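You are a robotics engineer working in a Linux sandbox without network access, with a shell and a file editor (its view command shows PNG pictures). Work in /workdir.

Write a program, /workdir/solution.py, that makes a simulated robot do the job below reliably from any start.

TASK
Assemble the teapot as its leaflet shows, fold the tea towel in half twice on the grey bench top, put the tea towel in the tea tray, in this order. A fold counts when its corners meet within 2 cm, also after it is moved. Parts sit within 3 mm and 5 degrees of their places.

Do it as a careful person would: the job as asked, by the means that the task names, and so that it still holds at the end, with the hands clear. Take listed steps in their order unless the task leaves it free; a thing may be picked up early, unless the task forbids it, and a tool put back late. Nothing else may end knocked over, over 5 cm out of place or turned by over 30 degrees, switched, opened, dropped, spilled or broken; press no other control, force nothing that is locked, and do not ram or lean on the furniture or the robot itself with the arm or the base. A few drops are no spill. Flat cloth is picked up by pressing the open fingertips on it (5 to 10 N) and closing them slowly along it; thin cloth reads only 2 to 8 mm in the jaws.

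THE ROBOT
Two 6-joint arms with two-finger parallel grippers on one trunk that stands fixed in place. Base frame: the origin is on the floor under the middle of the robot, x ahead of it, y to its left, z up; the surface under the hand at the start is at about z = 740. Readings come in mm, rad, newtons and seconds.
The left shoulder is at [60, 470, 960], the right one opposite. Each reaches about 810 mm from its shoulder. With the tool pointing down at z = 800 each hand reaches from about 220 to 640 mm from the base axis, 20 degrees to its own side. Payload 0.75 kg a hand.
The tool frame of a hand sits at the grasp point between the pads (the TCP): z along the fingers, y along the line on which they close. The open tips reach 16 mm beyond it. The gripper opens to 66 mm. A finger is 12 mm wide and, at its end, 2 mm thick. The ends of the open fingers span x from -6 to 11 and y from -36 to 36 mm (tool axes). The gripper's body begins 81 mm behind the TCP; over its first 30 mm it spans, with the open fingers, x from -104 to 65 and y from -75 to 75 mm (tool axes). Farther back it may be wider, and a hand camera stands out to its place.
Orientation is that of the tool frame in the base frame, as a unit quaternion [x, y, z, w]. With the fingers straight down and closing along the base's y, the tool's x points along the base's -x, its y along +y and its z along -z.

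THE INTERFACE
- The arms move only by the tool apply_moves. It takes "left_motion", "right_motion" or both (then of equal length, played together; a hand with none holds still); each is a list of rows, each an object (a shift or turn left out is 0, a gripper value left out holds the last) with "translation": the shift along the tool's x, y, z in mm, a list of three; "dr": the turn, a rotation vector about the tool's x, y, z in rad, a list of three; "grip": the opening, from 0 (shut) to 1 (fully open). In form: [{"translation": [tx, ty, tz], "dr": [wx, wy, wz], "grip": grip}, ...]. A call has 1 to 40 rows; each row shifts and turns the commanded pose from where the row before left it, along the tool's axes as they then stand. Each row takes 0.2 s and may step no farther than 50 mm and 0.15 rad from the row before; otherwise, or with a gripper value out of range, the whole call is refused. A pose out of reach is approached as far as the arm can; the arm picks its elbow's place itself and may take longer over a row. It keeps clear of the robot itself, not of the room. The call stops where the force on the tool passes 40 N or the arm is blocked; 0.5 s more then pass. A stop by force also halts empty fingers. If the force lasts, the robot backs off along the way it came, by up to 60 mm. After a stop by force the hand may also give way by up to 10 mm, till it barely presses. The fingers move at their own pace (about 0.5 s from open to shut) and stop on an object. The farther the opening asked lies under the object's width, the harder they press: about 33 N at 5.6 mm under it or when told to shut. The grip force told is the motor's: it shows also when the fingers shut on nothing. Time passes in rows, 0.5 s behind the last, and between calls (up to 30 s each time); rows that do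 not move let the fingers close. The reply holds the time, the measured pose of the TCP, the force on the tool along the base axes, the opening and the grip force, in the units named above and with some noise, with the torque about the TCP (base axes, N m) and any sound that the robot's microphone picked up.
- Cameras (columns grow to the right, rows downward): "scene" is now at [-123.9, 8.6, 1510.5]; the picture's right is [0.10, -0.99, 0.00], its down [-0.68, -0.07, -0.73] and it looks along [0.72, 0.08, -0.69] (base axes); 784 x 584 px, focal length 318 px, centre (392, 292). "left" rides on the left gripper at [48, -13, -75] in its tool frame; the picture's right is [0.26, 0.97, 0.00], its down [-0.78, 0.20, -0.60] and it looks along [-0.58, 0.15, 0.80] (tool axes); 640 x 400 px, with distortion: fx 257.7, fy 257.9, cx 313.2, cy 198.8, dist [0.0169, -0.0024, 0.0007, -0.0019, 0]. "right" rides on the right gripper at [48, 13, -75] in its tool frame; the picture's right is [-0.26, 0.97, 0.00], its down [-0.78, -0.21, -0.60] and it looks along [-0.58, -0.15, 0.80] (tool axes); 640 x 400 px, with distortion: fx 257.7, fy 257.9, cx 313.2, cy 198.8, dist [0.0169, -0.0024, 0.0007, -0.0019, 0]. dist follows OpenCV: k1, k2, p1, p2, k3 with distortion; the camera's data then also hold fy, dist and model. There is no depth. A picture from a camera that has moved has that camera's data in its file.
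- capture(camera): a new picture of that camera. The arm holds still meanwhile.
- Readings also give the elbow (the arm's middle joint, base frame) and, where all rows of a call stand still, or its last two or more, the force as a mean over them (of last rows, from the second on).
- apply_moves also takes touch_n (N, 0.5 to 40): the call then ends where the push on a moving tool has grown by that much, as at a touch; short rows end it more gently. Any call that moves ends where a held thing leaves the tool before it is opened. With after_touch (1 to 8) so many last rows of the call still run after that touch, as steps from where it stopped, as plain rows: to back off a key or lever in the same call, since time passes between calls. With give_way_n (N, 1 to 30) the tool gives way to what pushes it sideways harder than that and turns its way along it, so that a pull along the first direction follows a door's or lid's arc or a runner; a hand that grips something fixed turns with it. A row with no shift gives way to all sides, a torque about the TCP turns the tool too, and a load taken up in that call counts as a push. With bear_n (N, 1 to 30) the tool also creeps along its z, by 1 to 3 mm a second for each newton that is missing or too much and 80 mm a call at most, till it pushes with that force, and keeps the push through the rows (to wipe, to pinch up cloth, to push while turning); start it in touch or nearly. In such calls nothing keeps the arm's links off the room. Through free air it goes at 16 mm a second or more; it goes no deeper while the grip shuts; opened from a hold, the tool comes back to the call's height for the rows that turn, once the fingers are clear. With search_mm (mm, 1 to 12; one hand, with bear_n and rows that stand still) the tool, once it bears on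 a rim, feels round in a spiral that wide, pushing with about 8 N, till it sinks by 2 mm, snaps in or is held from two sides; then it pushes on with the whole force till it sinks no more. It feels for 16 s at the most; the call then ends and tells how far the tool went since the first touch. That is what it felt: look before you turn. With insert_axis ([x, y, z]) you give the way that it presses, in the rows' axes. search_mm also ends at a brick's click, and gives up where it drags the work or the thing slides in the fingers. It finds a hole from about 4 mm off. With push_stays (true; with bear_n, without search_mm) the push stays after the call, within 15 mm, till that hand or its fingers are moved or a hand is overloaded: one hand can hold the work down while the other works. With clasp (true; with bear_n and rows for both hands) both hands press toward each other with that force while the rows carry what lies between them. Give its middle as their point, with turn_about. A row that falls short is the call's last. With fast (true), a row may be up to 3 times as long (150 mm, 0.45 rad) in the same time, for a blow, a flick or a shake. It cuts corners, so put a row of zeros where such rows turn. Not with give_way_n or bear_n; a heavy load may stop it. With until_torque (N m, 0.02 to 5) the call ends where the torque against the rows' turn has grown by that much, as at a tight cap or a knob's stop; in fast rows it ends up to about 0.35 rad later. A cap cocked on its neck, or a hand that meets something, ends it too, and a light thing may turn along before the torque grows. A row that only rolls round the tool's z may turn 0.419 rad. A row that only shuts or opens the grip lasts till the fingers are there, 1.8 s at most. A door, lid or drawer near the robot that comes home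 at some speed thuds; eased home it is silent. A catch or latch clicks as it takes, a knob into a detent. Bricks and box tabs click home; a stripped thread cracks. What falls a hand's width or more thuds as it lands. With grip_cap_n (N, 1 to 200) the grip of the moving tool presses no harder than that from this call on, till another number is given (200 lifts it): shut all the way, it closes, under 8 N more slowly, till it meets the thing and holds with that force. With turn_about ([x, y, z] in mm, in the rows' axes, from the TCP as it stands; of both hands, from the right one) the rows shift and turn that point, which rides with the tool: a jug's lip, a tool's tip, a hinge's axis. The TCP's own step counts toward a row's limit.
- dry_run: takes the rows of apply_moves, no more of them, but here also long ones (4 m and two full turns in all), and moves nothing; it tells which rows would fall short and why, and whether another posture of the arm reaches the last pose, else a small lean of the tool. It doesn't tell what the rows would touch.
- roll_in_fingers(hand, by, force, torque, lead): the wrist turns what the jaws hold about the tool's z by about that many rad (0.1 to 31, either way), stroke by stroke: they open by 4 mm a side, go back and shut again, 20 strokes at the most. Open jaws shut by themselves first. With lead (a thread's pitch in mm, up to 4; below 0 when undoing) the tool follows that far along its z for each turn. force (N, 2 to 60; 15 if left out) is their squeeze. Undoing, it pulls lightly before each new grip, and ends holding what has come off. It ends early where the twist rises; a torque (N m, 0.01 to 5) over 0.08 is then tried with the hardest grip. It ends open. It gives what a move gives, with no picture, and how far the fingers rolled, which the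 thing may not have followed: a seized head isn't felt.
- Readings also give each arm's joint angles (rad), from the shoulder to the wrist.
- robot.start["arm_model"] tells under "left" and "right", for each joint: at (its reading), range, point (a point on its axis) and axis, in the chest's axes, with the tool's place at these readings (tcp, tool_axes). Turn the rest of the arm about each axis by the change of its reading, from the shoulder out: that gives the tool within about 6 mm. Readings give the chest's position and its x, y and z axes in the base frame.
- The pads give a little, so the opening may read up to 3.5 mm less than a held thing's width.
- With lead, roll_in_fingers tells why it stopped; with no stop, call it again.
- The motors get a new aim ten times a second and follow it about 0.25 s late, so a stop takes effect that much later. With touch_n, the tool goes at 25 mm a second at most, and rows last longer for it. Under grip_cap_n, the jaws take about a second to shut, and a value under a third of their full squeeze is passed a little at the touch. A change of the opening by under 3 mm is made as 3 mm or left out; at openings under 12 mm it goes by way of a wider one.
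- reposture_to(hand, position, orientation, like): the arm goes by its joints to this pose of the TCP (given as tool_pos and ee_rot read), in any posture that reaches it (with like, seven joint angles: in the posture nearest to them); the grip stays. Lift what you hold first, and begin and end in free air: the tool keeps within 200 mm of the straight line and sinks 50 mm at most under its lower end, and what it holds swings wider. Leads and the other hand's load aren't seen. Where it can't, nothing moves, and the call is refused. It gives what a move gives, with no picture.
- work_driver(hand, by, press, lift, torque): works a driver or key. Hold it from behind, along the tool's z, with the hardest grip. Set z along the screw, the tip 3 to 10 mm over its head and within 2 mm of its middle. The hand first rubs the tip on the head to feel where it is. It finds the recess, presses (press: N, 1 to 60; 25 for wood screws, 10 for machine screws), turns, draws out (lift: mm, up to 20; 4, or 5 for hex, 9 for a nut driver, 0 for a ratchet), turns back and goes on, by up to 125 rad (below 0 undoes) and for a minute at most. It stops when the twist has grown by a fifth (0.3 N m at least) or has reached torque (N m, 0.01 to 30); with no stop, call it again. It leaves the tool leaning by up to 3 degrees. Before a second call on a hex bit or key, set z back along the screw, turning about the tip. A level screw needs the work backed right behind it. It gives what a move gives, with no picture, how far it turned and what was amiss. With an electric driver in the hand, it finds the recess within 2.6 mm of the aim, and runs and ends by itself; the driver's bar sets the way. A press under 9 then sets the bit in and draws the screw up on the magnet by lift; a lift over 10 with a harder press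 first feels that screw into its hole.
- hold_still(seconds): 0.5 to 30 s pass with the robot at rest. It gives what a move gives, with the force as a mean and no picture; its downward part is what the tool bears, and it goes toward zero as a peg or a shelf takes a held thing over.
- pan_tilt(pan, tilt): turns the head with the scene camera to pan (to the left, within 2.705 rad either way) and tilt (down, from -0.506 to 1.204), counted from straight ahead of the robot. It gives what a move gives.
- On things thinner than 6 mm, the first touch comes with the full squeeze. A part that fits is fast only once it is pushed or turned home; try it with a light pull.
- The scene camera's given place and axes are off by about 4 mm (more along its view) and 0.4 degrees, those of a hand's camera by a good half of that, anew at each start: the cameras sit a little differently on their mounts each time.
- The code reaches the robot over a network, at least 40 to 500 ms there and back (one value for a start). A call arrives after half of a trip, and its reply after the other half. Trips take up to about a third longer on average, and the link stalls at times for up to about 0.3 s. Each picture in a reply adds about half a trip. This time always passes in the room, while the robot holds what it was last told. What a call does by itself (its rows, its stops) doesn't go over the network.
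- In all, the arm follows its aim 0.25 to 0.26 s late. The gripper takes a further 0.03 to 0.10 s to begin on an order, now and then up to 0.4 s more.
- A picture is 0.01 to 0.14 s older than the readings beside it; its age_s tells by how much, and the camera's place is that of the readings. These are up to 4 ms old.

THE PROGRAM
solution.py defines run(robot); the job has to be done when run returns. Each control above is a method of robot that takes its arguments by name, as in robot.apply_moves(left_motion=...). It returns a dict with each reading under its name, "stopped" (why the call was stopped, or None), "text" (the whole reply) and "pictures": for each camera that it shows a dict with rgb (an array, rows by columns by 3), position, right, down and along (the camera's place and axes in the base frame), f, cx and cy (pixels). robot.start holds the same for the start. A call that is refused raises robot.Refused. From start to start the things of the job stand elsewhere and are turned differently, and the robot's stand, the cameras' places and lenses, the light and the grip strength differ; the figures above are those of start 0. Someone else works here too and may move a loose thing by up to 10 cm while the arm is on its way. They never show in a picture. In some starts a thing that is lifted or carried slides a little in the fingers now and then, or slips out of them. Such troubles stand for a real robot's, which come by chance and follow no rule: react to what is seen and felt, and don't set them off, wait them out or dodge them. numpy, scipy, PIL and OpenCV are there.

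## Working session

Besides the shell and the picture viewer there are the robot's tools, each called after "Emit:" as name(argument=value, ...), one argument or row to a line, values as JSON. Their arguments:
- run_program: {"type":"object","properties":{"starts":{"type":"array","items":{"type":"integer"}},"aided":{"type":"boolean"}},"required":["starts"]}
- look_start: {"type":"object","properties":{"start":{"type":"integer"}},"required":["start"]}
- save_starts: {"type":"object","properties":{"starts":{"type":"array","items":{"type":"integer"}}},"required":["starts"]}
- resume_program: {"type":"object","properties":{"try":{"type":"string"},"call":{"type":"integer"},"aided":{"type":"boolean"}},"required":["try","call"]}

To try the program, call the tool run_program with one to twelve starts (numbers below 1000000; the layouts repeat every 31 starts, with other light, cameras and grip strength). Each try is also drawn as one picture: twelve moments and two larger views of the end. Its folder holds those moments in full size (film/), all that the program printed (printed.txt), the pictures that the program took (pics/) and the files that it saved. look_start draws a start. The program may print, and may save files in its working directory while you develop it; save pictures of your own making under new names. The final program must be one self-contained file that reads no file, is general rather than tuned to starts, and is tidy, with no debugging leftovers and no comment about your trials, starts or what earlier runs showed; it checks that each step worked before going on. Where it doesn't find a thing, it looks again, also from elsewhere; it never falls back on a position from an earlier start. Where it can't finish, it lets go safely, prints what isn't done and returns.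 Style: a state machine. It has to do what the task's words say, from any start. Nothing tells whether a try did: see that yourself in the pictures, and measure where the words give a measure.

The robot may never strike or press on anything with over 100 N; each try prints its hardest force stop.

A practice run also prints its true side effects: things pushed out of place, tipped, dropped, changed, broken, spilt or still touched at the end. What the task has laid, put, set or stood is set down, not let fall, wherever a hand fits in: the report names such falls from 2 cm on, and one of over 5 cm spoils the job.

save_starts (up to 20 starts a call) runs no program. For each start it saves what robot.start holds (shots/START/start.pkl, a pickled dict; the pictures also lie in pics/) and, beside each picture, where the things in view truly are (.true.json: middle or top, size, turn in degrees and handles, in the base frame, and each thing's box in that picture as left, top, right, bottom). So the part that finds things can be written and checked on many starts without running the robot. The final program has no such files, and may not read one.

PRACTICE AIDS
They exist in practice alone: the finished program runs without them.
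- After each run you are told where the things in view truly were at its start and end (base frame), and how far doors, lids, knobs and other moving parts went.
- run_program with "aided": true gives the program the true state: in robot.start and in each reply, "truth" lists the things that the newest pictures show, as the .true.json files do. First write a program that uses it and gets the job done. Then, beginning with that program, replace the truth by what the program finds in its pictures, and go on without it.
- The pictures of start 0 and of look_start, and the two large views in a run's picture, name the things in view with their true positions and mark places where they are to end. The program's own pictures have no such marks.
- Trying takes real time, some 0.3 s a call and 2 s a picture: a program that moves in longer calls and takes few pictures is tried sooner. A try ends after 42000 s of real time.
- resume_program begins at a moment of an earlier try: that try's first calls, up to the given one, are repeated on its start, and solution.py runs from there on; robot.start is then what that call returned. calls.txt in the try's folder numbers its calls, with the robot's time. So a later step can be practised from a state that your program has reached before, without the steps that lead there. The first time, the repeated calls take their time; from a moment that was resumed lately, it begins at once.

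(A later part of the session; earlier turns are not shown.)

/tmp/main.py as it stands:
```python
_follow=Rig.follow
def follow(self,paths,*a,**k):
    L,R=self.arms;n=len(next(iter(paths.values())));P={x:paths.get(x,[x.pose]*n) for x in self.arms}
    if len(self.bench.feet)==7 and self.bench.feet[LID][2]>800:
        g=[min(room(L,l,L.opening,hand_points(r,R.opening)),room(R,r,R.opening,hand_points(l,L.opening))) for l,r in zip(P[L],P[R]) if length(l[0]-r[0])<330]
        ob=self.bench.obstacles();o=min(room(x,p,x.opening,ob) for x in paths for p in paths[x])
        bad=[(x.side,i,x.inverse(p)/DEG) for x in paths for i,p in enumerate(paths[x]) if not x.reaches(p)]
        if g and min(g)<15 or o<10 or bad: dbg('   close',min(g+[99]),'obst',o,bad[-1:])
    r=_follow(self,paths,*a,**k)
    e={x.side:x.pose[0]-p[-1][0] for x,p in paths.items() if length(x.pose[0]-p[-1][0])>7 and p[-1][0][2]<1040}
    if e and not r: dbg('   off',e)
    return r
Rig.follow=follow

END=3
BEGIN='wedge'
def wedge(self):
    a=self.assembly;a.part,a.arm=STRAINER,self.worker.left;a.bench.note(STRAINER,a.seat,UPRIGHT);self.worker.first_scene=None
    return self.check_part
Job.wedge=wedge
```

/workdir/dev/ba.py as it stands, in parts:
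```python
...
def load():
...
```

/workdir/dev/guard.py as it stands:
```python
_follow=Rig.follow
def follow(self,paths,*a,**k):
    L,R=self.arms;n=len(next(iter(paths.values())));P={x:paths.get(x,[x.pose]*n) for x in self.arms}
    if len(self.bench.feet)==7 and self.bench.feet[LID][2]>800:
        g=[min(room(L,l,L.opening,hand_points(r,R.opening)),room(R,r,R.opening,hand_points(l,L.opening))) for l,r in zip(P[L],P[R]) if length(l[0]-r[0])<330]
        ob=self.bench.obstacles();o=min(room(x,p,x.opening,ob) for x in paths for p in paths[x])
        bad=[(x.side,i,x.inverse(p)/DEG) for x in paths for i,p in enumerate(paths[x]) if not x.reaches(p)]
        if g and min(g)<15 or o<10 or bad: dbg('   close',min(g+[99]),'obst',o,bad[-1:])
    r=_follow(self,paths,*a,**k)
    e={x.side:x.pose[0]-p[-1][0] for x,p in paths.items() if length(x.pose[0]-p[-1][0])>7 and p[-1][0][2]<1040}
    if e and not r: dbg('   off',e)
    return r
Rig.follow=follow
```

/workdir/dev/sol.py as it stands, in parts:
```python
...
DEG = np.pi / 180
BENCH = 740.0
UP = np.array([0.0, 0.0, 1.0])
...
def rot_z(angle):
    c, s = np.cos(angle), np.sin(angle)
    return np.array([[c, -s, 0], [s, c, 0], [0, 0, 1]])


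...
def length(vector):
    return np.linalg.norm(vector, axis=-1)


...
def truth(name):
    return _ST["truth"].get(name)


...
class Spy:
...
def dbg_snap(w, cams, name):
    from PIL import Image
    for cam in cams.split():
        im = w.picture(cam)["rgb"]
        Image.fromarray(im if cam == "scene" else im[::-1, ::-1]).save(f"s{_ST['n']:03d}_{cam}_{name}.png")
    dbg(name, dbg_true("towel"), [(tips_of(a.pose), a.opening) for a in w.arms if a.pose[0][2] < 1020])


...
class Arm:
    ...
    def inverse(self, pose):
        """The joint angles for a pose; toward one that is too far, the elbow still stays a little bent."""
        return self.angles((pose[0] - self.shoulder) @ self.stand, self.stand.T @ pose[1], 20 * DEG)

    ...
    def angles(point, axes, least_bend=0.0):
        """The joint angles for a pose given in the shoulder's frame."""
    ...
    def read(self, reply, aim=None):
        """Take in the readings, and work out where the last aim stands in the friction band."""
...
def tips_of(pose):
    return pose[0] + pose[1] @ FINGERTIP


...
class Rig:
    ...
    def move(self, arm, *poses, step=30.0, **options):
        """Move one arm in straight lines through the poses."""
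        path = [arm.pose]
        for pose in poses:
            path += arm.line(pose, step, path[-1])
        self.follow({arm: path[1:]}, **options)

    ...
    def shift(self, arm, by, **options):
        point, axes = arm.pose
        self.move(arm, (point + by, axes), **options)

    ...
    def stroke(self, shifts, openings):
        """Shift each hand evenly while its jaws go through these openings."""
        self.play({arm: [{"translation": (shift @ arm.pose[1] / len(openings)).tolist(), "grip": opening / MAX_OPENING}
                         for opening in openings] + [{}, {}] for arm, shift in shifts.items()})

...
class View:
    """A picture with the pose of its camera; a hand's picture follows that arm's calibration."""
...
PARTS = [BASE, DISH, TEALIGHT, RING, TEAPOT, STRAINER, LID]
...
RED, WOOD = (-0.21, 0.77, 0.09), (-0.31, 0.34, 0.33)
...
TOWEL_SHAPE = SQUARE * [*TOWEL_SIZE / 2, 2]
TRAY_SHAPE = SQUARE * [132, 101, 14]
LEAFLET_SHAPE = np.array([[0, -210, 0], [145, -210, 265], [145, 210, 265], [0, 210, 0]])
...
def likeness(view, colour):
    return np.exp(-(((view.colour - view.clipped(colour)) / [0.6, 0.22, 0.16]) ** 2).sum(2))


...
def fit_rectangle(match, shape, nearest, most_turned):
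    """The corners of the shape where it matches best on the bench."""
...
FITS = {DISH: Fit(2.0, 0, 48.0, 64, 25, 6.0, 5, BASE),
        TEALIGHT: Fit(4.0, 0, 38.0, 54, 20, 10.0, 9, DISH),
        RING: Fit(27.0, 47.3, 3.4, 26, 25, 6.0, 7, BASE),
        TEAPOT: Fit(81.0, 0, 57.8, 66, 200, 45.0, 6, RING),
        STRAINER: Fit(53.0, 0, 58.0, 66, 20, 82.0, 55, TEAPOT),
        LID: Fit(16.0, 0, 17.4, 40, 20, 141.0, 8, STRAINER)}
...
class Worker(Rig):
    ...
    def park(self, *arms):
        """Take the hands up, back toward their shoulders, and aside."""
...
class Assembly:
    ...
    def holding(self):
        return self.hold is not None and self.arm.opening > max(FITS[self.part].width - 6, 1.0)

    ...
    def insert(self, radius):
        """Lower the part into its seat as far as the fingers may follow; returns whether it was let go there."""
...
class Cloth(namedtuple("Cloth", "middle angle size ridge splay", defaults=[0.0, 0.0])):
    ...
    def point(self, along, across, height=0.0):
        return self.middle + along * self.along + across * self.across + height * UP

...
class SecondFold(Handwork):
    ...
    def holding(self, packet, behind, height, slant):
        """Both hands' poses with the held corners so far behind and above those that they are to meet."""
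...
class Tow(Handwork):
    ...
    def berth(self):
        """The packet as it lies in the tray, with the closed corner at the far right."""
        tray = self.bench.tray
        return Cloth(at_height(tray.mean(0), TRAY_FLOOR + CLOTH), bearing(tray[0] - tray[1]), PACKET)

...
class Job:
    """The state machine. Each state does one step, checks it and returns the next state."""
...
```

View /tmp/m2.png

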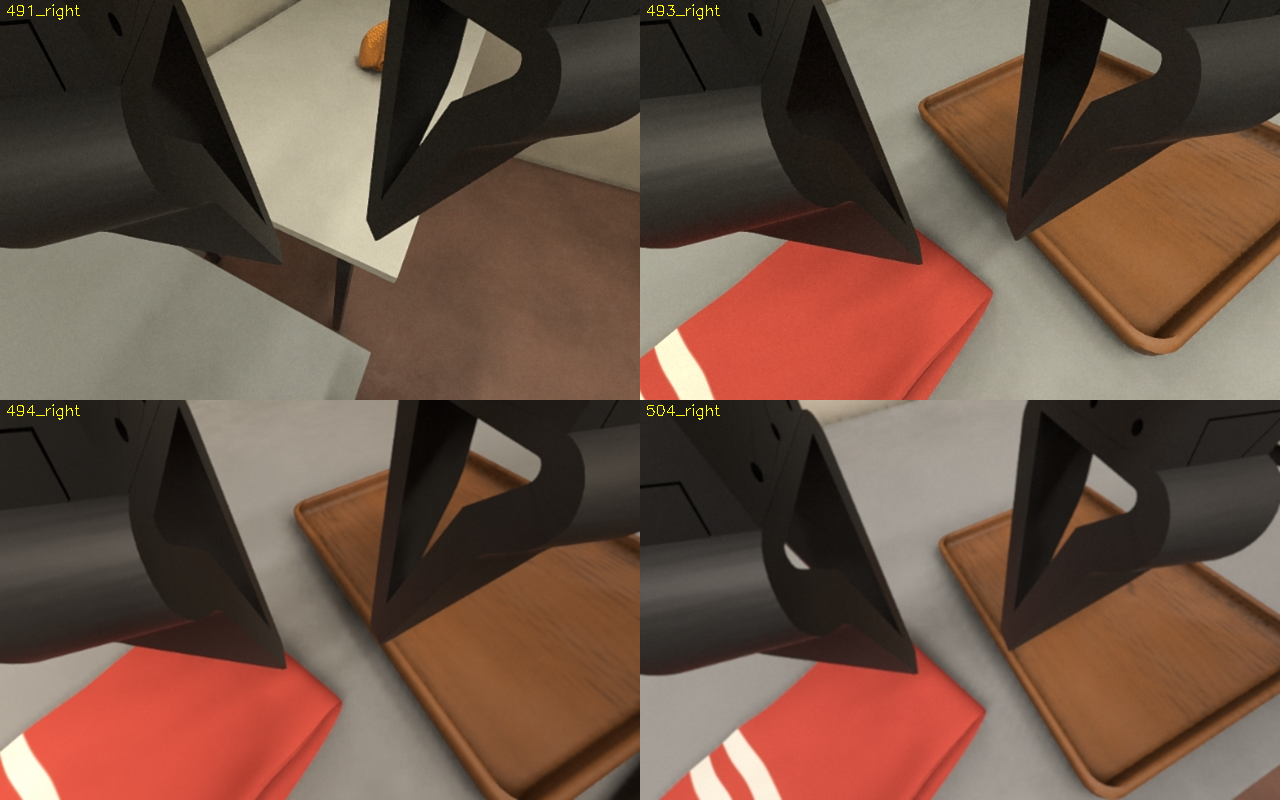

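```bash
cd /workdir && cmp solution.py dev/final_128.py && cat > solution.py <<'E'
def run(robot):
    s = robot.start
    print({k: s[k] for k in s if k.startswith("right_") and "joint" not in k and "elbow" not in k})
    print(s["text"][:400])
    for cam in ("scene", "right"):
        r = robot.capture(camera=cam)
        print(cam, [t for t in r.get("truth", []) if "tray" in str(t)[:60] or "towel" in str(t)[:60]])
E
grep -n "DBG" src/*.py | cut -c1-220
```

```text
src/10_arm.py:174:        dbg_reply(reply, rows, options)  #DBG
src/10_arm.py:232:            dbg("      settle", _, tolerance, arm.pose[0] - pose[0], 1000 * (arm.joints + arm.offset - arm.inverse(pose)), arm.slack, arm.trend)  #DBG
src/20_view.py:139:    dbg("mount", arm.side, change, np.median(abs(gaps)))  #DBG
src/30_parts.py:189:    dbg("likeliest", [round(100 * s[0]) for s in scores])  #DBG
src/50_bench.py:117:            dbg(name, found.mean(0), bearing(found[3] - found[0]) / DEG, match(found))  #DBG
src/50_bench.py:144:        dbg("stray", share, grid[spot[::-1]])  #DBG
src/70_worker.py:22:        return dbg_view(self.picture(arm.side), arm)  #DBG
src/70_worker.py:81:            dbg("touch", arm.side, tips_of(pose), tips_of(arm.pose) - tips_of(pose), arm.force)  #DBG
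src/70_worker.py:113:        dbg("cal", [(a.offset / DEG, a.shoulder - a.given_shoulder, rotvec(a.stand) / DEG) for a in self.arms], np.array([tips_of(a.forward(q + a.offset))[2] - z for a, q, z in calibration.touches]))
src/70_worker.py:116:        dbg("handle", bench.handle / DEG - 360, [(p.name, f[:2]) for p, f in bench.feet.items()])  #DBG
src/75_assembly.py:46:        dbg("around", part.name, seen.merit, seen.foot, seen.tilt / DEG, bearing(seen.axes[:, 2]) / DEG, dbg_true(part))  #DBG
src/75_assembly.py:68:        dbg("fallen", seen.merit, seen.foot, seen.tilt / DEG, bearing(seen.axes[:, 2]) / DEG, dbg_true(STRAINER))  #DBG
src/75_assembly.py:87:        dbg("hidden", part.name, [(round(s.merit, 2), s.foot, plausible(s)) for s in found], dbg_true(part))  #DBG
src/75_assembly.py:217:        dbg("seen", self.part.name, seen.merit, seen.foot, seen.tilt / DEG, bearing(seen.axes[:, 2]) / DEG, dbg_true(self.part))  #DBG
src/75_assembly.py:239:        dbg("hold", self.part.name, self.arm.opening, seen.merit, seen.foot, seen.tilt / DEG, (seen.foot - view.tool[0]) @ axes - self.hold[0], dbg_true(self.part))  #DBG
src/75_assembly.py:247:        dbg("plan", part.name, arm.side, self.goal, [(round(bearing(-a[:, 0]) / DEG), round(np.arcsin(-a[2, 0]) / DEG)) for a in self.axes])  #DBG
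src/75_assembly.py:306:                dbg("stack?", seen.merit, seen.share, seen.foot - self.bench.feet[self.landmark])  #DBG
src/75_assembly.py:356:        dbg("lowered", arm.pose[0] - point, height, arm.force)  #DBG
src/75_assembly.py:360:            dbg("circled", arm.pose[0] - point, arm.force)  #DBG
src/75_assembly.py:372:            dbg("mouth", teapot.merit, teapot.foot - self.seat)  #DBG
src/75_assembly.py:399:        dbg("SEATED", part.name, seen.merit, seen.foot - self.seat, seen.tilt / DEG, dbg_true(part), dbg_true(FITS[part].socket))  #DBG
src/80_cloth.py:64:    dbg("SEE", np.array(middle), turn / DEG, np.array(sides), filled)  #DBG
src/80_cloth.py:87:    dbg_corner(merit, best, cloth, along, across)  #DBG
src/82_handwork.py:79:        dbg("pressed", [(a.pose[0] - p[0], a.force) for a, p in poses.items()])  #DBG
src/82_handwork.py:88:        dbg("shut", [a.opening for a in arms], dbg_true("towel"))  #DBG
src/82_handwork.py:155:        dbg("slide", [(a.side, len(p)) for a, p in strokes.items()], len(places), goal.middle, goal.angle / DEG, min([p.clearance(self.bench.footprints()) for p in places[1:]]))  #DBG
src/82_handwork.py:170:        dbg("slid", [(a.force, a.pose[0] - p[-1][0]) for a, p in strokes.items()])  #DBG
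src/85_folding.py:49:        dbg("strip place", gap, strip.middle, strip.angle / DEG, strip.clearance(footprints))  #DBG
src/85_folding.py:65:            dbg("even", (middle - tips_of(arm.pose)) @ cloth.across)  #DBG
src/85_folding.py:76:            dbg_snap(worker, "left right", "pinched")  #DBG
src/85_folding.py:82:                dbg_snap(worker, "left right", "spread")  #DBG
src/85_folding.py:95:        dbg_snap(worker, "left right", "hanging")  #DBG
src/85_folding.py:99:        dbg_snap(worker, "left right", "laid")  #DBG
src/85_folding.py:179:            strip, packet = self.places; footprints = self.bench.footprints(); dbg("fold place", gap, strip.middle, packet.middle, strip.angle / DEG, strip.clearance(footprints), packet.clearance(fo
src/85_folding.py:201:            dbg_snap(worker, "right", "tent")  #DBG
src/85_folding.py:209:                dbg("bite", seen)  #DBG
src/85_folding.py:210:            dbg_snap(worker, "right", "under")  #DBG
src/85_folding.py:213:            dbg_snap(worker, "left right", "scooped")  #DBG
src/85_folding.py:226:            dbg_snap(self.worker, "right", "near")  #DBG
src/85_folding.py:231:                dbg("more", length(corner - origin) - 250)  #DBG
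src/85_folding.py:243:            dbg("align", (right.pose[0] - poses[right][0]) @ rot_z(packet.angle))  #DBG
src/85_folding.py:252:        dbg_snap(worker, "scene left right", "top")  #DBG
src/85_folding.py:257:        dbg_snap(worker, "left right", "down")  #DBG
src/85_folding.py:260:        dbg_snap(worker, "left right", "low")  #DBG
src/85_folding.py:263:        dbg_snap(worker, "right", "open")  #DBG
src/85_folding.py:265:        dbg_snap(worker, "right", "free")  #DBG
src/85_folding.py:274:        dbg("smooth", leeway(arm, poses, 0, self.bench.obstacles()))  #DBG
src/85_folding.py:278:            dbg_snap(self.worker, "right", "smoothed")  #DBG
src/85_folding.py:297:        dbg("home", [inset(self.bench.tray, packet.corner(*corner)) for corner in SQUARE[:, :2]])  #DBG
src/85_folding.py:326:        dbg_snap(worker, "right", "pinched")  #DBG
src/85_folding.py:328:        dbg_snap(worker, "right", "lifted")  #DBG
src/85_folding.py:331:        dbg_snap(worker, "scene right", "towing")  #DBG
src/85_folding.py:334:        dbg_snap(worker, "right", "towed")  #DBG
src/85_folding.py:337:        dbg_snap(worker, "right", "loose")  #DBG
src/90_job.py:22:            dbg("STATE", state.__name__); dbg_job(self, state)  #DBG
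src/90_job.py:30:                dbg("FAILED", failure, "" if isinstance(failure, StepFailed) else __import__("traceback").format_exc())  #DBG
src/90_job.py:104:        dbg_snap(self.worker, "scene", "see")  #DBG
src/90_job.py:165:    return dbg_run(robot)  #DBG
```

Emit:
resume_program(
  try="129_start1103",
  call=454,
  aided=true,
)

```text
start 1103: the program ran to its end; ended at 1202 s after 2 calls; force stops 0; side effects: tt towel is still touched; picture: runs/130_start1103/film.png
truly, at the start (base frame, mm): teapot warmer base middle [506.0, 309.0, 746.0], turned 39.0 degrees; candle dish middle [389.0, -526.0, 746.0], turned 17.0 degrees; tealight middle [650.0, -307.0, 748.0], turned 134.0 degrees; warmer ring middle [496.0, 531.0, 762.0], turned -19.0 degrees; enamel teapot middle [316.0, 357.0, 786.0], turned -101.0 degrees; tea strainer middle [355.0, 525.0, 773.0], turned 101.0 degrees; teapot lid middle [723.0, -214.0, 756.0], turned 25.0 degrees; tea towel middle [351.0, 12.0, 741.0], its own corners [[204.0, -194.0, 741.0], [486.0, -194.0, 741.0], [491.0, 208.0, 741.0], [210.0, 209.0, 744.0]], 100% lying open; grey bench top top [550.0, 0.0, 740.0], turned -90.0 degrees; tray top [369.0, -339.0, 746.0], turned -94.0 degrees; tea tray middle [369.0, -339.0, 749.0], turned -94.0 degrees
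truly, at the end (base frame, mm): teapot warmer base middle [505.0, 309.0, 746.0], turned 39.0 degrees; warmer ring middle [505.0, 309.0, 768.0], turned -47.0 degrees; enamel teapot middle [505.0, 310.0, 831.0], turned -177.0 degrees; tea strainer middle [506.0, 310.0, 855.0], turned 71.0 degrees; teapot lid middle [506.0, 310.0, 897.0], turned 155.0 degrees; tea towel middle [291.0, -329.0, 756.0], its own corners [[296.0, -214.0, 765.0], [298.0, -217.0, 764.0], [294.0, -219.0, 769.0], [287.0, -211.0, 766.0]], 27% lying open; grey bench top top [550.0, 0.0, 740.0], turned -90.0 degrees; tray top [369.0, -339.0, 746.0], turned -94.0 degrees; tea tray middle [369.0, -339.0, 749.0], turned -94.0 degrees
{'right_tool_pos': [292.4, -425.1, 794.4], 'right_ee_rot': [0.054, 0.997, 0.058, -0.007], 'right_ft_force': [2.1, 0.1, -1.4], 'right_mean force': [2.57, 0.64, -1.95], 'right_moment': [-0.01, 0.04, -0.02], 'right_gripper_width': 2.1, 'right_grip_force': 22.3}
t: 1200.8
left_tool_pos: [238.3, 651.8, 1064.2]
left_ee_rot: [-0.433, 0.901, -0.03, 0.002]
left_ft_force: [-0.8, -1.0, -1.0]
left_mean force: [-0.45, -1.0, -1.4]
left_moment: [0.01, -0.05, -0.02]
left_gripper_width: 24.4
left_grip_force: 0.1
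left_joint angles: [-0.841, -0.333, 0.0, 1.902, 0.058, 1.592, 0.056]
left_elbow: [32.0, 439.1, 1262.9]
right_tool_pos: [292.4, -425.1, 794.4]
right_ee_rot: [0
scene [{'name': 'tea towel', 'centre': [291.0, -329.0, 756.0], 'corners': [[287.0, -211.0, 766.0], [176.0, -285.0, 751.0], [289.0, -425.0, 764.0], [403.0, -378.0, 759.0]], 'top_z': 783.0, 'own_corners': [[296.0, -214.0, 765.0], [298.0, -217.0, 764.0], [294.0, -219.0, 769.0], [287.0, -211.0, 766.0]], 'lies_open': 0.27}, {'name': 'tray', 'top': [369.0, -339.0, 746.0], 'size': [188.0, 248.0], 'yaw': -94.0}, {'name': 'tea tray', 'centre': [369.0, -339.0, 749.0], 'size': [200.0, 260.0, 18.0], 'yaw': -94.0, 'tilt': 0, 'foot_top_z': [740.0, 758.0]}]
right [{'name': 'tea towel', 'centre': [291.0, -329.0, 756.0], 'corners': [[287.0, -211.0, 766.0], [176.0, -285.0, 751.0], [289.0, -425.0, 764.0], [403.0, -378.0, 759.0]], 'top_z': 783.0, 'own_corners': [[296.0, -214.0, 765.0], [298.0, -217.0, 764.0], [294.0, -219.0, 769.0], [287.0, -211.0, 766.0]], 'lies_open': 0.27}, {'name': 'tray', 'top': [369.0, -339.0, 746.0], 'size': [188.0, 248.0], 'yaw': -94.0}, {'name': 'tea tray', 'centre': [369.0, -339.0, 749.0], 'size': [200.0, 260.0, 18.0], 'yaw': -94.0, 'tilt': 0, 'foot_top_z': [740.0, 758.0]}]
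```

Emit:
resume_program(
  try="129_start1103",
  call=455,
  aided=true,
)

```text
start 1103: the program ran to its end; ended at 1208 s after 2 calls; force stops 0; side effects: tt towel is still touched; picture: runs/131_start1103/film.png
truly, at the start (base frame, mm): teapot warmer base middle [506.0, 309.0, 746.0], turned 39.0 degrees; candle dish middle [389.0, -526.0, 746.0], turned 17.0 degrees; tealight middle [650.0, -307.0, 748.0], turned 134.0 degrees; warmer ring middle [496.0, 531.0, 762.0], turned -19.0 degrees; enamel teapot middle [316.0, 357.0, 786.0], turned -101.0 degrees; tea strainer middle [355.0, 525.0, 773.0], turned 101.0 degrees; teapot lid middle [723.0, -214.0, 756.0], turned 25.0 degrees; tea towel middle [351.0, 12.0, 741.0], its own corners [[204.0, -194.0, 741.0], [486.0, -194.0, 741.0], [491.0, 208.0, 741.0], [210.0, 209.0, 744.0]], 100% lying open; grey bench top top [550.0, 0.0, 740.0], turned -90.0 degrees; tray top [369.0, -339.0, 746.0], turned -94.0 degrees; tea tray middle [369.0, -339.0, 749.0], turned -94.0 degrees
truly, at the end (base frame, mm): teapot warmer base middle [505.0, 309.0, 746.0], turned 39.0 degrees; warmer ring middle [505.0, 309.0, 768.0], turned -47.0 degrees; enamel teapot middle [505.0, 310.0, 831.0], turned -177.0 degrees; tea strainer middle [506.0, 310.0, 855.0], turned 71.0 degrees; teapot lid middle [506.0, 310.0, 897.0], turned 155.0 degrees; tea towel middle [370.0, -365.0, 756.0], its own corners [[284.0, -289.0, 748.0], [288.0, -289.0, 747.0], [293.0, -292.0, 752.0], [279.0, -292.0, 749.0]], 25% lying open; grey bench top top [550.0, 0.0, 740.0], turned -90.0 degrees; tray top [384.0, -293.0, 746.0], turned -86.0 degrees; tea tray middle [384.0, -293.0, 749.0], turned -86.0 degrees
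{'right_tool_pos': [435.1, -407.9, 773.0], 'right_ee_rot': [-0.489, 0.87, 0.054, -0.014], 'right_ft_force': [-3.6, -1.8, 2.4], 'right_mean force': [-3.37, -1.25, 1.99], 'right_moment': [0.02, -0.08, -0.07], 'right_gripper_width': 2.1, 'right_grip_force': 22.5}
t: 1206.6
left_tool_pos: [238.3, 651.8, 1064.2]
left_ee_rot: [-0.433, 0.901, -0.03, 0.002]
left_ft_force: [-0.8, -1.0, -1.0]
left_mean force: [-0.45, -0.99, -1.39]
left_moment: [0.01, -0.05, -0.02]
left_gripper_width: 24.4
left_grip_force: 0.1
left_joint angles: [-0.841, -0.333, 0.0, 1.902, 0.058, 1.592, 0.056]
left_elbow: [32.0, 439.1, 1262.9]
right_tool_pos: [435.1, -407.9, 773.0]
right_ee_rot: 
scene [{'name': 'tea towel', 'centre': [370.0, -365.0, 756.0], 'corners': [[279.0, -292.0, 749.0], [265.0, -424.0, 776.0], [425.0, -429.0, 748.0], [479.0, -317.0, 764.0]], 'top_z': 785.0, 'own_corners': [[284.0, -289.0, 748.0], [288.0, -289.0, 747.0], [293.0, -292.0, 752.0], [279.0, -292.0, 749.0]], 'lies_open': 0.25}, {'name': 'tray', 'top': [384.0, -293.0, 746.0], 'size': [188.0, 248.0], 'yaw': -86.0}, {'name': 'tea tray', 'centre': [384.0, -293.0, 749.0], 'size': [200.0, 260.0, 18.0], 'yaw': -86.0, 'tilt': 0, 'foot_top_z': [740.0, 758.0]}]
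right [{'name': 'tea towel', 'centre': [370.0, -365.0, 756.0], 'corners': [[279.0, -292.0, 749.0], [265.0, -424.0, 776.0], [425.0, -429.0, 748.0], [479.0, -317.0, 764.0]], 'top_z': 785.0, 'own_corners': [[284.0, -289.0, 748.0], [288.0, -289.0, 747.0], [293.0, -292.0, 752.0], [279.0, -292.0, 749.0]], 'lies_open': 0.25}, {'name': 'tray', 'top': [384.0, -293.0, 746.0], 'size': [188.0, 248.0], 'yaw': -86.0}, {'name': 'tea tray', 'centre': [384.0, -293.0, 749.0], 'size': [200.0, 260.0, 18.0], 'yaw': -86.0, 'tilt': 0, 'foot_top_z': [740.0, 758.0]}]
```

```bash
cd /workdir && ls runs/130_start1103/pics runs/131_start1103/pics | tail -30; python - <<'E'
import cv2,glob,numpy as np,json
rows=[]
for d in ('130','131'):
    s=sorted(glob.glob(f'runs/{d}_start1103/pics/*scene.png'))[-1];r=sorted(glob.glob(f'runs/{d}_start1103/pics/*right.png'))[-1]
    j=json.load(open(s[:-3]+'json'));v=np.array([380,-370,760])-j['position'];x,y,z=[v@np.array(j[k]) for k in('right','down','along')]
    t=cv2.resize(cv2.getRectSubPix(cv2.imread(s),(200,125),(j['cx']+j['f']*x/z,j['cy']+j['f']*y/z)),(640,400),interpolation=cv2.INTER_LANCZOS4)
    rows.append(np.hstack([t,cv2.imread(r)[::-1,::-1]]))
cv2.imwrite('/tmp/m.png',np.vstack(rows))
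E
```

```text
runs/130_start1103/pics:
509_scene.json
509_scene.png
510_right.json
510_right.png

runs/131_start1103/pics:
510_scene.json
510_scene.png
511_right.json
511_right.png
```

View /tmp/m.png

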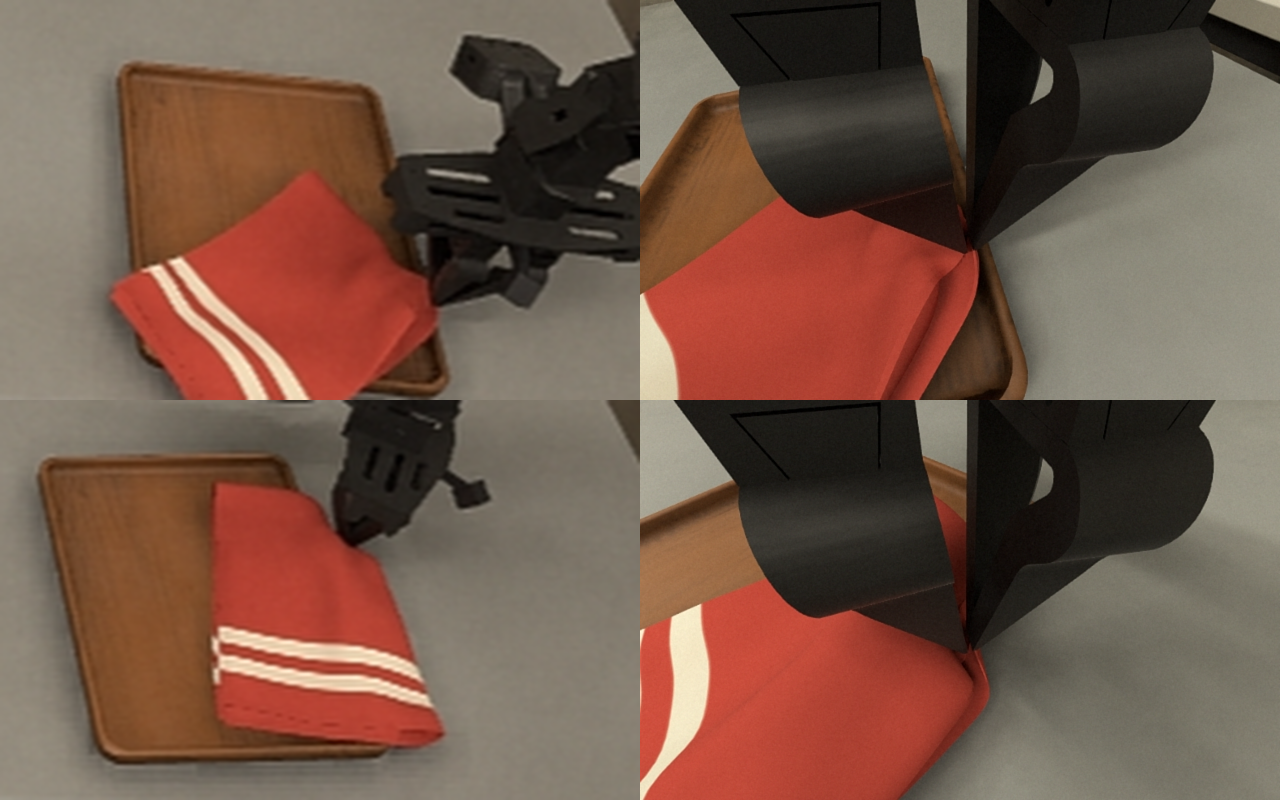

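```bash
cd /workdir && cp dev/final_128.py solution.py && ls -d dev/src_* dev/final_*; for d in dev/src_* src; do echo $d; grep -A2 "swings the trailing" $d/85_folding.py | tail -2; done; cat dev/land_t.py; cat build.py; ls dev; sed -n 280,345p src/85_folding.py
```

```text
dev/final_080.py
dev/final_088.py
dev/final_097.py
dev/final_098.py
dev/final_106.py
dev/final_116.py
dev/final_127.py
dev/final_128.py
dev/src_057
dev/src_059
dev/src_062
dev/src_063
dev/src_077
dev/src_079
dev/src_080
dev/src_097
dev/src_098
dev/src_106
dev/src_116
dev/src_127
dev/src_128
dev/src_057
dev/src_059
dev/src_062
dev/src_063
dev/src_077
    WAY = ((60, -30, 30, 85), (68, 90, 30, 92), (38, 120, 30, 105),
           (-15, 114, 28, 127), (-56, 88, 22, 144), (-83, 60, 8, 153))
dev/src_079
    WAY = ((60, -30, 30, 85), (68, 90, 30, 92), (38, 120, 30, 105),
           (-15, 114, 28, 127), (-56, 88, 22, 144), (-83, 60, 8, 153))
dev/src_080
    WAY = ((60, -30, 30, 85), (68, 90, 30, 92), (38, 120, 30, 105),
           (-15, 114, 28, 127), (-56, 88, 22, 144), (-83, 60, 8, 153))
dev/src_097
    WAY = ((60, -30, 30, 85), (68, 90, 30, 92), (38, 120, 30, 105),
           (-15, 114, 28, 127), (-56, 88, 22, 144), (-83, 60, 8, 153))
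dev/src_098
    WAY = ((64, -35, 30, 85), (70, 90, 30, 92), (40, 122, 30, 105),
           (-15, 117, 28, 127), (-54, 92, 22, 144), (-79, 65, 8, 153))
dev/src_106
    WAY = ((64, -35, 30, 85), (70, 90, 30, 92), (40, 122, 30, 105),
           (-15, 117, 28, 127), (-54, 92, 22, 144), (-79, 65, 8, 153))
dev/src_116
    WAY = ((64, -35, 30, 85), (70, 90, 30, 92), (44, 124, 30, 105),
           (-8, 120, 28, 127), (-46, 94, 22, 144), (-70, 65, 8, 153))
dev/src_127
    WAY = ((64, -35, 30, 85), (70, 90, 30, 92), (44, 124, 30, 105),
           (-8, 120, 28, 127), (-46, 94, 22, 144), (-70, 65, 8, 153))
dev/src_128
    WAY = ((64, -35, 30, 85), (70, 94, 30, 92), (44, 130, 30, 105),
           (-8, 126, 28, 127), (-47, 97, 22, 145), (-72, 62, 8, 157))
src
    WAY = ((64, -35, 30, 85), (70, 94, 30, 92), (44, 130, 30, 105),
           (-8, 126, 28, 127), (-47, 97, 22, 145), (-72, 62, 8, 157))
import sys,json,glob;sys.path.insert(0,'/workdir/dev')
from sol import *
def pic(f):
    d=json.load(open(f[:-4]+'.json'));d['rgb']=cv2.imread(f)[...,::-1];return d
A=[]
for run in sys.argv[1:]:
    F=sorted(glob.glob(run+'/pics/*_scene.png'));b=Bench();b.read_flat_things(View(pic(F[1])))
    v=View(pic(F[-1]))
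    try: t=find_towel(v,b,bearing(b.tray[0]-b.tray[1]))
    except StepFailed: continue
    if t.size!=PACKET or t.middle[2]<TRAY_FLOOR: continue
    a=bearing(b.tray[1]-b.tray[0]);R=rot_z(a);o=(towel_outline(v,TRAY_FLOOR+6)-b.tray.mean(0))@R
    row=[*((t.middle-b.tray.mean(0))@R)[:2],wrap(t.angle-a,np.pi)/DEG,132+o[:,0].min(),132-o[:,0].max(),101+o[:,1].min(),101-o[:,1].max(),min(inset(b.tray,t.corner(*c)) for c in SQUARE[:,:2])]
    A.append(row);print(run[5:],np.round(row).astype(int))
print('x y turn | near far right left | min');print(np.mean(A,0),np.std(A,0))
import sys,glob
# build.py final | dev [main file]
mode=sys.argv[1];out=[]
files=sorted(glob.glob('src/*.py'))
for f in files:
    s=open(f).read()
    if mode=='final': s=''.join(l for l in s.splitlines(True) if '#DBG' not in l)
    out.append(s.rstrip('\n')+'\n')
    if mode!='final' and f.endswith('00_head.py'): out.append(open('dev/dbg.py').read())
if len(sys.argv)>3:
    import pickle,base64
    out.append('STATES=%r\n'%base64.b64encode(pickle.dumps([pickle.load(open(f,'rb')) for f in sys.argv[3:]])))
if len(sys.argv)>2: out.append(open(sys.argv[2]).read())
open('dev/sol.py' if mode=='lib' else 'solution.py','w').write('\n\n'.join(out))
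a2.py
asm.py
axis_t.py
ba.pkl
ba.py
benches.pkl
benches.py
bright_t.py
c1.py
c2.py
c3.py
c4.py
c5.py
c6.py
c7.py
c8.py
c9.py
cal_t.py
cal_u.py
cam.py
cl.py
cloth1.py
clr_t.py
col.py
crop.py
crops.py
d1.py
dbg.py
down.py
down_t.py
ed.py
ends.py
errfit.py
ev.py
even_t.py
even_t2.py
f1.py
f1s.py
fal.py
final_080.py
final_088.py
final_097.py
final_098.py
final_106.py
final_116.py
final_127.py
final_128.py
fing1.py
fing2.py
fit_t.py
flat_t.py
flatpose_t.py
floor_t.py
gap_t.py
glare_t.py
glare_v.py
guard.py
h1.py
hand_t.py
hide_t.py
hold_s.py
hold_t.py
hump.py
hv.py
ins.py
jam2_t.py
jam3_t.py
jam4_t.py
jam_t.py
kin.py
kin2.py
kin3.py
kin4.py
land_t.py
last.sh
lay.py
leaf_r.py
lean_t.py
lf.py
lg.sh
lib0.py
lib1.py
lint.py
log.txt
m1.py
m2.py
m3.py
m4.py
m5.py
m6.py
m7.py
m8.py
m9.py
mark.py
mark_t.py
mk.sh
mock.py
mont.py
moved_t.py
off.py
opt.py
ov.py
peek.py
pinch_t.py
plan_2.py
plan_3.py
plan_a.py
plan_f.py
plan_t.py
plot.py
pot_t.py
prof.py
pv.py
r190.py
reach_t.py
reg.py
rel_t.py
rep.py
sc.py
scan_t.py
scv.py
seat_t.py
sec2_t.py
sec_t.py
see.py
sheet.py
sol.py
src_057
src_059
src_062
src_063
src_077
src_079
src_080
src_097
src_098
src_106
src_116
src_127
src_128
st.py
st2.py
steel_t.py
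stiff.py
survey0.py
sv.py
swing_t.py
swing_t2.py
t.sh
t1.png
t1.py
t2.png
t2.py
tip.py
tone_t.py
towr.py
tray_t.py
trl.py
tw.py
tw2.py
tw3.py
under_t.py
vw.py
x1.py
x2.py
x3.py
x4.py
x5.py
x6.py
x7.py
zoom.py

class Tow(Handwork):
    """The right hand pinches the packet's closed corner, where all layers join, and draws it over the tray's rim."""

    GAP = 36    # Only the corner's tip is taken: a deeper bite would draw the top layer along.
    DIAGONAL = np.arctan2(PACKET[1], -PACKET[0])
    # The hand's way, which swings the trailing packet round: along and across the tray, height and heading.
    WAY = ((64, -35, 30, 85), (70, 94, 30, 92), (44, 130, 30, 105),
           (-8, 126, 28, 127), (-47, 97, 22, 145), (-72, 62, 8, 157))

    @property
    def berth(self):
        """The packet as it lies in the tray, with the closed corner at the far right."""
        tray = self.bench.tray
        return Cloth(at_height(tray.mean(0), TRAY_FLOOR + CLOTH), bearing(tray[0] - tray[1]), PACKET)

    def is_home(self, packet):
        dbg("home", [inset(self.bench.tray, packet.corner(*corner)) for corner in SQUARE[:, :2]])  #DBG
        return min(inset(self.bench.tray, packet.corner(*corner)) for corner in SQUARE[:, :2]) > 6

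    def holding(self, point, heading):
        """The hand's pose with its jaws at a point and closing along the heading."""
        arm, obstacles = self.worker.right, self.bench.obstacles()
        poses = (pressing(point, tool_axes(heading + np.pi / 2, lean * DEG, -5 * DEG)) for lean in (0, 10, -10, 20, 30))
        return first_ample(poses, lambda pose: leeway(arm, [raised(pose, 45)], self.GAP, obstacles), 20)

    def place(self):
        """Where the packet should lie beside the tray, with the closed corner pointing at it."""
        berth, footprints = self.berth, self.bench.footprints()
        packet = Cloth(at_height(berth.middle, BENCH + CLOTH), berth.angle + 80 * DEG - self.DIAGONAL, PACKET)
        places = (packet.shifted(berth.point(along, -aside) - packet.corner(-1, 1))
                  for aside in (140, 160, 190) for along in range(50, -80, -10))
        return first_ample(places, lambda place: place.clearance(footprints), 15)[1]

    def run(self, packet):
        worker, arm, berth = self.worker, self.worker.right, self.berth
        heading = packet.angle + self.DIAGONAL
        worker.grip([arm], self.GAP, grip_cap_n=200)
        gap, above = self.holding(packet.corner(-1, 1) + 70 * UP, heading)
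        if gap < 4:
            raise StepFailed("the right hand cannot take the folded tea towel")
        packet = find_corner(self.look_at(arm, above, [packet.corner(-1, 1)]), packet, -1, 1, height=8)
        spot = packet.corner(-1, 1) - (self.GAP / 2 - 5) * direction(heading) + UP
        grasp = self.holding(spot, heading)[1]
        worker.move(arm, raised(grasp, 40), step=15)
        self.pinch({arm: grasp}, drift=0.6)
        dbg_snap(worker, "right", "pinched")  #DBG
        worker.shift(arm, 34 * UP, step=10)
        dbg_snap(worker, "right", "lifted")  #DBG
        poses = [self.holding(berth.point(*point), berth.angle + turn * DEG)[1] for *point, turn in self.WAY]
        worker.move(arm, *poses[:2], step=10)
        dbg_snap(worker, "scene right", "towing")  #DBG
        self.check_hold([arm])
        worker.move(arm, *poses[2:], step=10)
        dbg_snap(worker, "right", "towed")  #DBG
        worker.stroke({arm: -10 * arm.pose[1][:, 1]}, arm.opening + np.array([7, 14, 21]))
        worker.shift(arm, 60 * UP, step=8)
        dbg_snap(worker, "right", "loose")  #DBG
        return berth
```

```bash
cd /workdir && cat dev/dbg.py dev/mk.sh; ls -t dev/*.py | head -30 | tr '\n' ' '; echo; tail -n 30 dev/x7.py; ls runs/*/*.pkl 2>/dev/null | grep -i tray | tail -30
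```

```text
import pickle, time
np.set_printoptions(precision=1, suppress=True, linewidth=220)
_LOG = []
_ST = {"t": 0.0, "n": 0, "truth": {}, "dump": []}


def dbg(*a):
    line = f"[{_ST['n']} {_ST['t']:.0f}] " + " ".join(f"{x:.2f}" if isinstance(x, (float, np.floating)) else str(x) for x in a)
    with open("log.txt", "a") as f:
        f.write(line + "\n")


def dbg_reply(r, rows, options):
    x = [l for l in r["text"].split("\n") if not l.startswith(("t:", "left_", "right_", "chest", "head")) and "joints allow" not in l and "as much as was asked" not in l]
    if x:
        dbg("TEXT", x)


def truth(name):
    return _ST["truth"].get(name)


def dbg_true(name):
    name = name if isinstance(name, str) else name.name.split()[-1]
    t = truth(name)
    if t is None:
        return ""
    if "own_corners" in t:
        c = np.array(t["own_corners"])
        d = lambda i, j: round(float(np.linalg.norm(c[i] - c[j])))
        return f"TRUE {c.astype(int).tolist()} top {t['top_z']} sides {length(np.array(t['corners']) - np.roll(t['corners'], 1, 0)).astype(int)} open {t['lies_open']} d01 {d(0,1)} d23 {d(2,3)} d03 {d(0,3)} d12 {d(1,2)} d02 {d(0,2)} d13 {d(1,3)} " + str({k: v for k, v in t.items() if k not in ('name', 'corners', 'own_corners', 'top_z', 'lies_open', 'centre')})
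    return f"TRUE {t.get('centre', t.get('top'))} z {t.get('foot_top_z')} tilt {t.get('tilt')} yaw {t.get('yaw')}"


class Spy:
    def __init__(self, robot):
        self._r = robot
        self.start = robot.start
        self.Refused = robot.Refused
        self._note(robot.start)

    def _note(self, r):
        if r.get("t") is not None:
            _ST["t"] = r["t"]
        for t in r.get("truth") or []:
            _ST["truth"][t["name"].split()[-1] if t["name"] != "tea tray" else "teatray"] = t

    def __getattr__(self, name):
        def call(**k):
            r = getattr(self._r, name)(**k)
            _ST["n"] += 1
            self._note(r)
            return r
        return call


def dbg_view(pic, arm):
    import sys
    with open("views.pkl", "ab") as f:
        pickle.dump(dict(n=_ST["n"], tag=sys._getframe(2).f_code.co_name, pic=pic, side=arm.side, q=arm.joints, w=arm.opening, offset=arm.offset, shoulder=arm.shoulder, stand=arm.stand, mount=arm.mount, truth=dict(_ST["truth"])), f)
    return View(pic, arm)


def dbg_state(w):
    b = w.bench
    s = dict(arms=[dict(vars(a)) for a in w.arms], scene=w.scene_error, feet={p.name: f for p, f in b.feet.items()}, rest={k: v for k, v in vars(b).items() if k not in ("feet", "fallen")})
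    pickle.dump(s, open(f"state{_ST['n']}.pkl", "wb"))


def dbg_restore(w):
    import base64
    S = pickle.loads(base64.b64decode(STATES))
    s = min(S, key=lambda s: sum(length(a.joints - d["joints"]) for a, d in zip(w.arms, s["arms"])) + abs(s.get("t", _ST["t"]) - _ST["t"]) / 100)
    for a, d in zip(w.arms, s["arms"]):
        vars(a).update({k: d[k] for k in ("offset", "shoulder", "stand", "mount", "slack") if k in d})
    if "scene" in s:
        w.scene_error = s["scene"]
        w.bench.feet = {p: s["feet"][p.name] for p in PARTS}
        vars(w.bench).update(s["rest"])
    return s


def dbg_job(j, state):
    w = j.worker; b = w.bench
    if state.__name__ in ("survey", "check_part", "hand_over", "seat_part", "pick_part", "next_part"): return
    s = dict(arms=[dict(vars(a)) for a in w.arms], scene=w.scene_error, feet={p.name: f for p, f in b.feet.items()}, rest={k: v for k, v in vars(b).items() if k not in ("feet", "fallen")},
             state=state.__name__, built=len(j.assembly.built), towel=j.towel and tuple(j.towel), goal=j.goal and tuple(j.goal), to_do=j.to_do, t=_ST["t"])
    pickle.dump(s, open(f"state{_ST['n']}.pkl", "wb"))


def dbg_run(robot):
    j = Job(Spy(robot))
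    if robot.start["t"] > 5:
        s = dbg_restore(j.worker); j.assembly.built = PARTS[:s.get("built", 7)]; j.to_do = s.get("to_do", j.to_do[1:])
        j.towel, j.goal = [s.get(k) and Cloth(*s[k]) for k in ("towel", "goal")]
        j.on_failure = j.let_go_of_towel if len(j.assembly.built) == 7 else j.look_for_parts
        j.survey = getattr(j, globals().get("BEGIN") or s.get("state", "look_at_towel"))
    if globals().get("END"):
        r = j.reached
        def reached(n):
            r(n)
            if n <= END: raise KeyboardInterrupt
        j.reached = reached
    try:
        j.run()
    except KeyboardInterrupt:
        pass


def dbg_corner(merit, best, cloth, along, across):
    t = truth("towel"); k = best.corner(along, across); near = ""
    if t:
        c = np.array(t["own_corners"]); near = ((c - k) @ rot_z(best.angle))[length(c - k) < 45].round(1).tolist()
    dbg("corner", along, across, merit, k, "moved", (k - cloth.corner(along, across))[:2], (best.angle - cloth.angle) / DEG, "true-seen", near)


def dbg_snap(w, cams, name):
    from PIL import Image
    for cam in cams.split():
        im = w.picture(cam)["rgb"]
        Image.fromarray(im if cam == "scene" else im[::-1, ::-1]).save(f"s{_ST['n']:03d}_{cam}_{name}.png")
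    dbg(name, dbg_true("towel"), [(tips_of(a.pose), a.opening) for a in w.arms if a.pose[0][2] < 1020])


def dbg_variant(n):
    import os, re
    m = re.search(r"start(\d+)", os.getcwd())
    k = int(m[1]) if m else int.from_bytes(os.urandom(1))
    if m: dbg("VARIANT", k % n, os.getcwd())
    return k % n
# mk.sh "python settings" [states]
(cat dev/guard.py; echo "$1") > /tmp/main.py; shift; python build.py dev /tmp/main.py "$@"
python solution.py
dev/axis_t.py dev/sol.py dev/final_128.py dev/flatpose_t.py dev/final_127.py dev/bright_t.py dev/glare_t.py dev/leaf_r.py dev/glare_v.py dev/tone_t.py dev/flat_t.py dev/final_116.py dev/land_t.py dev/gap_t.py dev/ed.py dev/pot_t.py dev/jam4_t.py dev/jam2_t.py dev/sec2_t.py dev/sec_t.py dev/jam3_t.py dev/jam_t.py dev/final_106.py dev/mock.py dev/final_098.py dev/moved_t.py dev/hide_t.py dev/scan_t.py dev/even_t2.py dev/tray_t.py 
def pinch(self, poses, drift=0.0):
    self.press(poses)
    arm=list(poses)[0];point,axes=arm.pose
    dbg_snap(self.worker,"right","c")
    self.shut(list(poses), int(max(arm.opening for arm in poses) / 3.2), DR)
    dbg("went",(arm.pose[0]-point)@axes,arm.force)
    self.check_hold(poses)
Handwork.pinch=pinch
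_run=Tow.run
def run_(self,p):
    _run(self,p);raise KeyboardInterrupt
Tow.run=run_
```

```bash
cd /workdir && python build.py lib && cat > dev/nudge_t.py <<'E'
import sys,json,glob;sys.path.insert(0,'/workdir/dev')
from sol import *
import sol
sol.dbg=lambda *a,**k:None
from multiprocessing import Pool
def pic(f):
    d=json.load(open(f[:-4]+'.json'));d['rgb']=cv2.imread(f)[...,::-1];return d
def tray(f):
    v=View(pic(f));return fit_rectangle(partial(contrast,v,likeness(v,WOOD)),TRAY_SHAPE,250,85)
def one(run):
    try:
        if 'All done' not in open(run+'/printed.txt').read(): return None
        F=sorted(glob.glob(run+'/pics/*_scene.png'))
        a,b=tray(F[1]),tray(F[-1])
        return run,length(a.mean(0)-b.mean(0))
    except Exception as e: return None
R=[r for r in Pool(4).map(one,sys.argv[1:]) if r]
print(len(R),[(r[5:],round(d)) for r,d in R if d>7])
E
python dev/nudge_t.py runs/09[78]_* runs/106_* runs/11[56]_* runs/12[789]_*
```

```text
68 [('129_start1103', 49)]
```

```bash
cd /workdir && cat dev/guard.py && cat > dev/hook_x.py <<'E'
def run(robot):
    j = Job(Spy(robot)); w = j.worker; arm = w.right; b = w.bench
    b.tray = TRAY_SHAPE @ rot_z(-4 * DEG).T + [369, -339, BENCH]
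    b.towel = TOWEL_SHAPE + [351, 12, BENCH]; b.leaflet = LEAFLET_SHAPE + [700, 300, BENCH]
    b.feet = {p: np.array([505., 309, BENCH + (FITS[p].seat if p in FITS else 0)]) for p in PARTS}
    tow = j.tow; berth = tow.berth
    def pose(*p): return tow.holding(berth.point(*p[:3]), berth.angle + p[3] * DEG)[1]
    offs = []
    for p, pos, q in (((70, 94, 30, 92), [292.4, -425.1, 794.4], [0.054, 0.997, 0.058, -0.007]), ((-72, 62, 8, 157), [435.1, -407.9, 773.0], [-0.489, 0.87, 0.054, -0.014])):
        offs.append(arm.inverse(pose(*p)) - arm.angles(pos - arm.given_shoulder, Rotation.from_quat(q).as_matrix()))
    arm.offset = np.mean(offs, 0); print(np.array(offs) / DEG)
    for part in WAYS:
        w.move(arm, *[pose(*p) for p in part], step=10)
        dbg_snap(w, "right", "way")
        print(part[-1], tips_of(arm.pose), arm.force, truth("teatray")["centre"], truth("teatray")["yaw"], truth("towel")["corners"])
    w.stroke({arm: -10 * arm.pose[1][:, 1]}, arm.opening + np.array([7, 14, 21]))
    w.shift(arm, 60 * UP, step=8)
    w.park(arm); dbg_snap(w, "scene", "end")
E
(cat dev/hook_x.py; echo 'WAYS=[[(44,130,30,105),(-8,126,28,127)],[(-30,110,24.6,137)],[(-47,97,22,145)],[(-72,62,8,157)]]') > /tmp/main.py && python build.py dev /tmp/main.py && python solution.py
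```

```text
_follow=Rig.follow
def follow(self,paths,*a,**k):
    L,R=self.arms;n=len(next(iter(paths.values())));P={x:paths.get(x,[x.pose]*n) for x in self.arms}
    if len(self.bench.feet)==7 and self.bench.feet[LID][2]>800:
        g=[min(room(L,l,L.opening,hand_points(r,R.opening)),room(R,r,R.opening,hand_points(l,L.opening))) for l,r in zip(P[L],P[R]) if length(l[0]-r[0])<330]
        ob=self.bench.obstacles();o=min(room(x,p,x.opening,ob) for x in paths for p in paths[x])
        bad=[(x.side,i,x.inverse(p)/DEG) for x in paths for i,p in enumerate(paths[x]) if not x.reaches(p)]
        if g and min(g)<15 or o<10 or bad: dbg('   close',min(g+[99]),'obst',o,bad[-1:])
    r=_follow(self,paths,*a,**k)
    e={x.side:x.pose[0]-p[-1][0] for x,p in paths.items() if length(x.pose[0]-p[-1][0])>7 and p[-1][0][2]<1040}
    if e and not r: dbg('   off',e)
    return r
Rig.follow=follow
```

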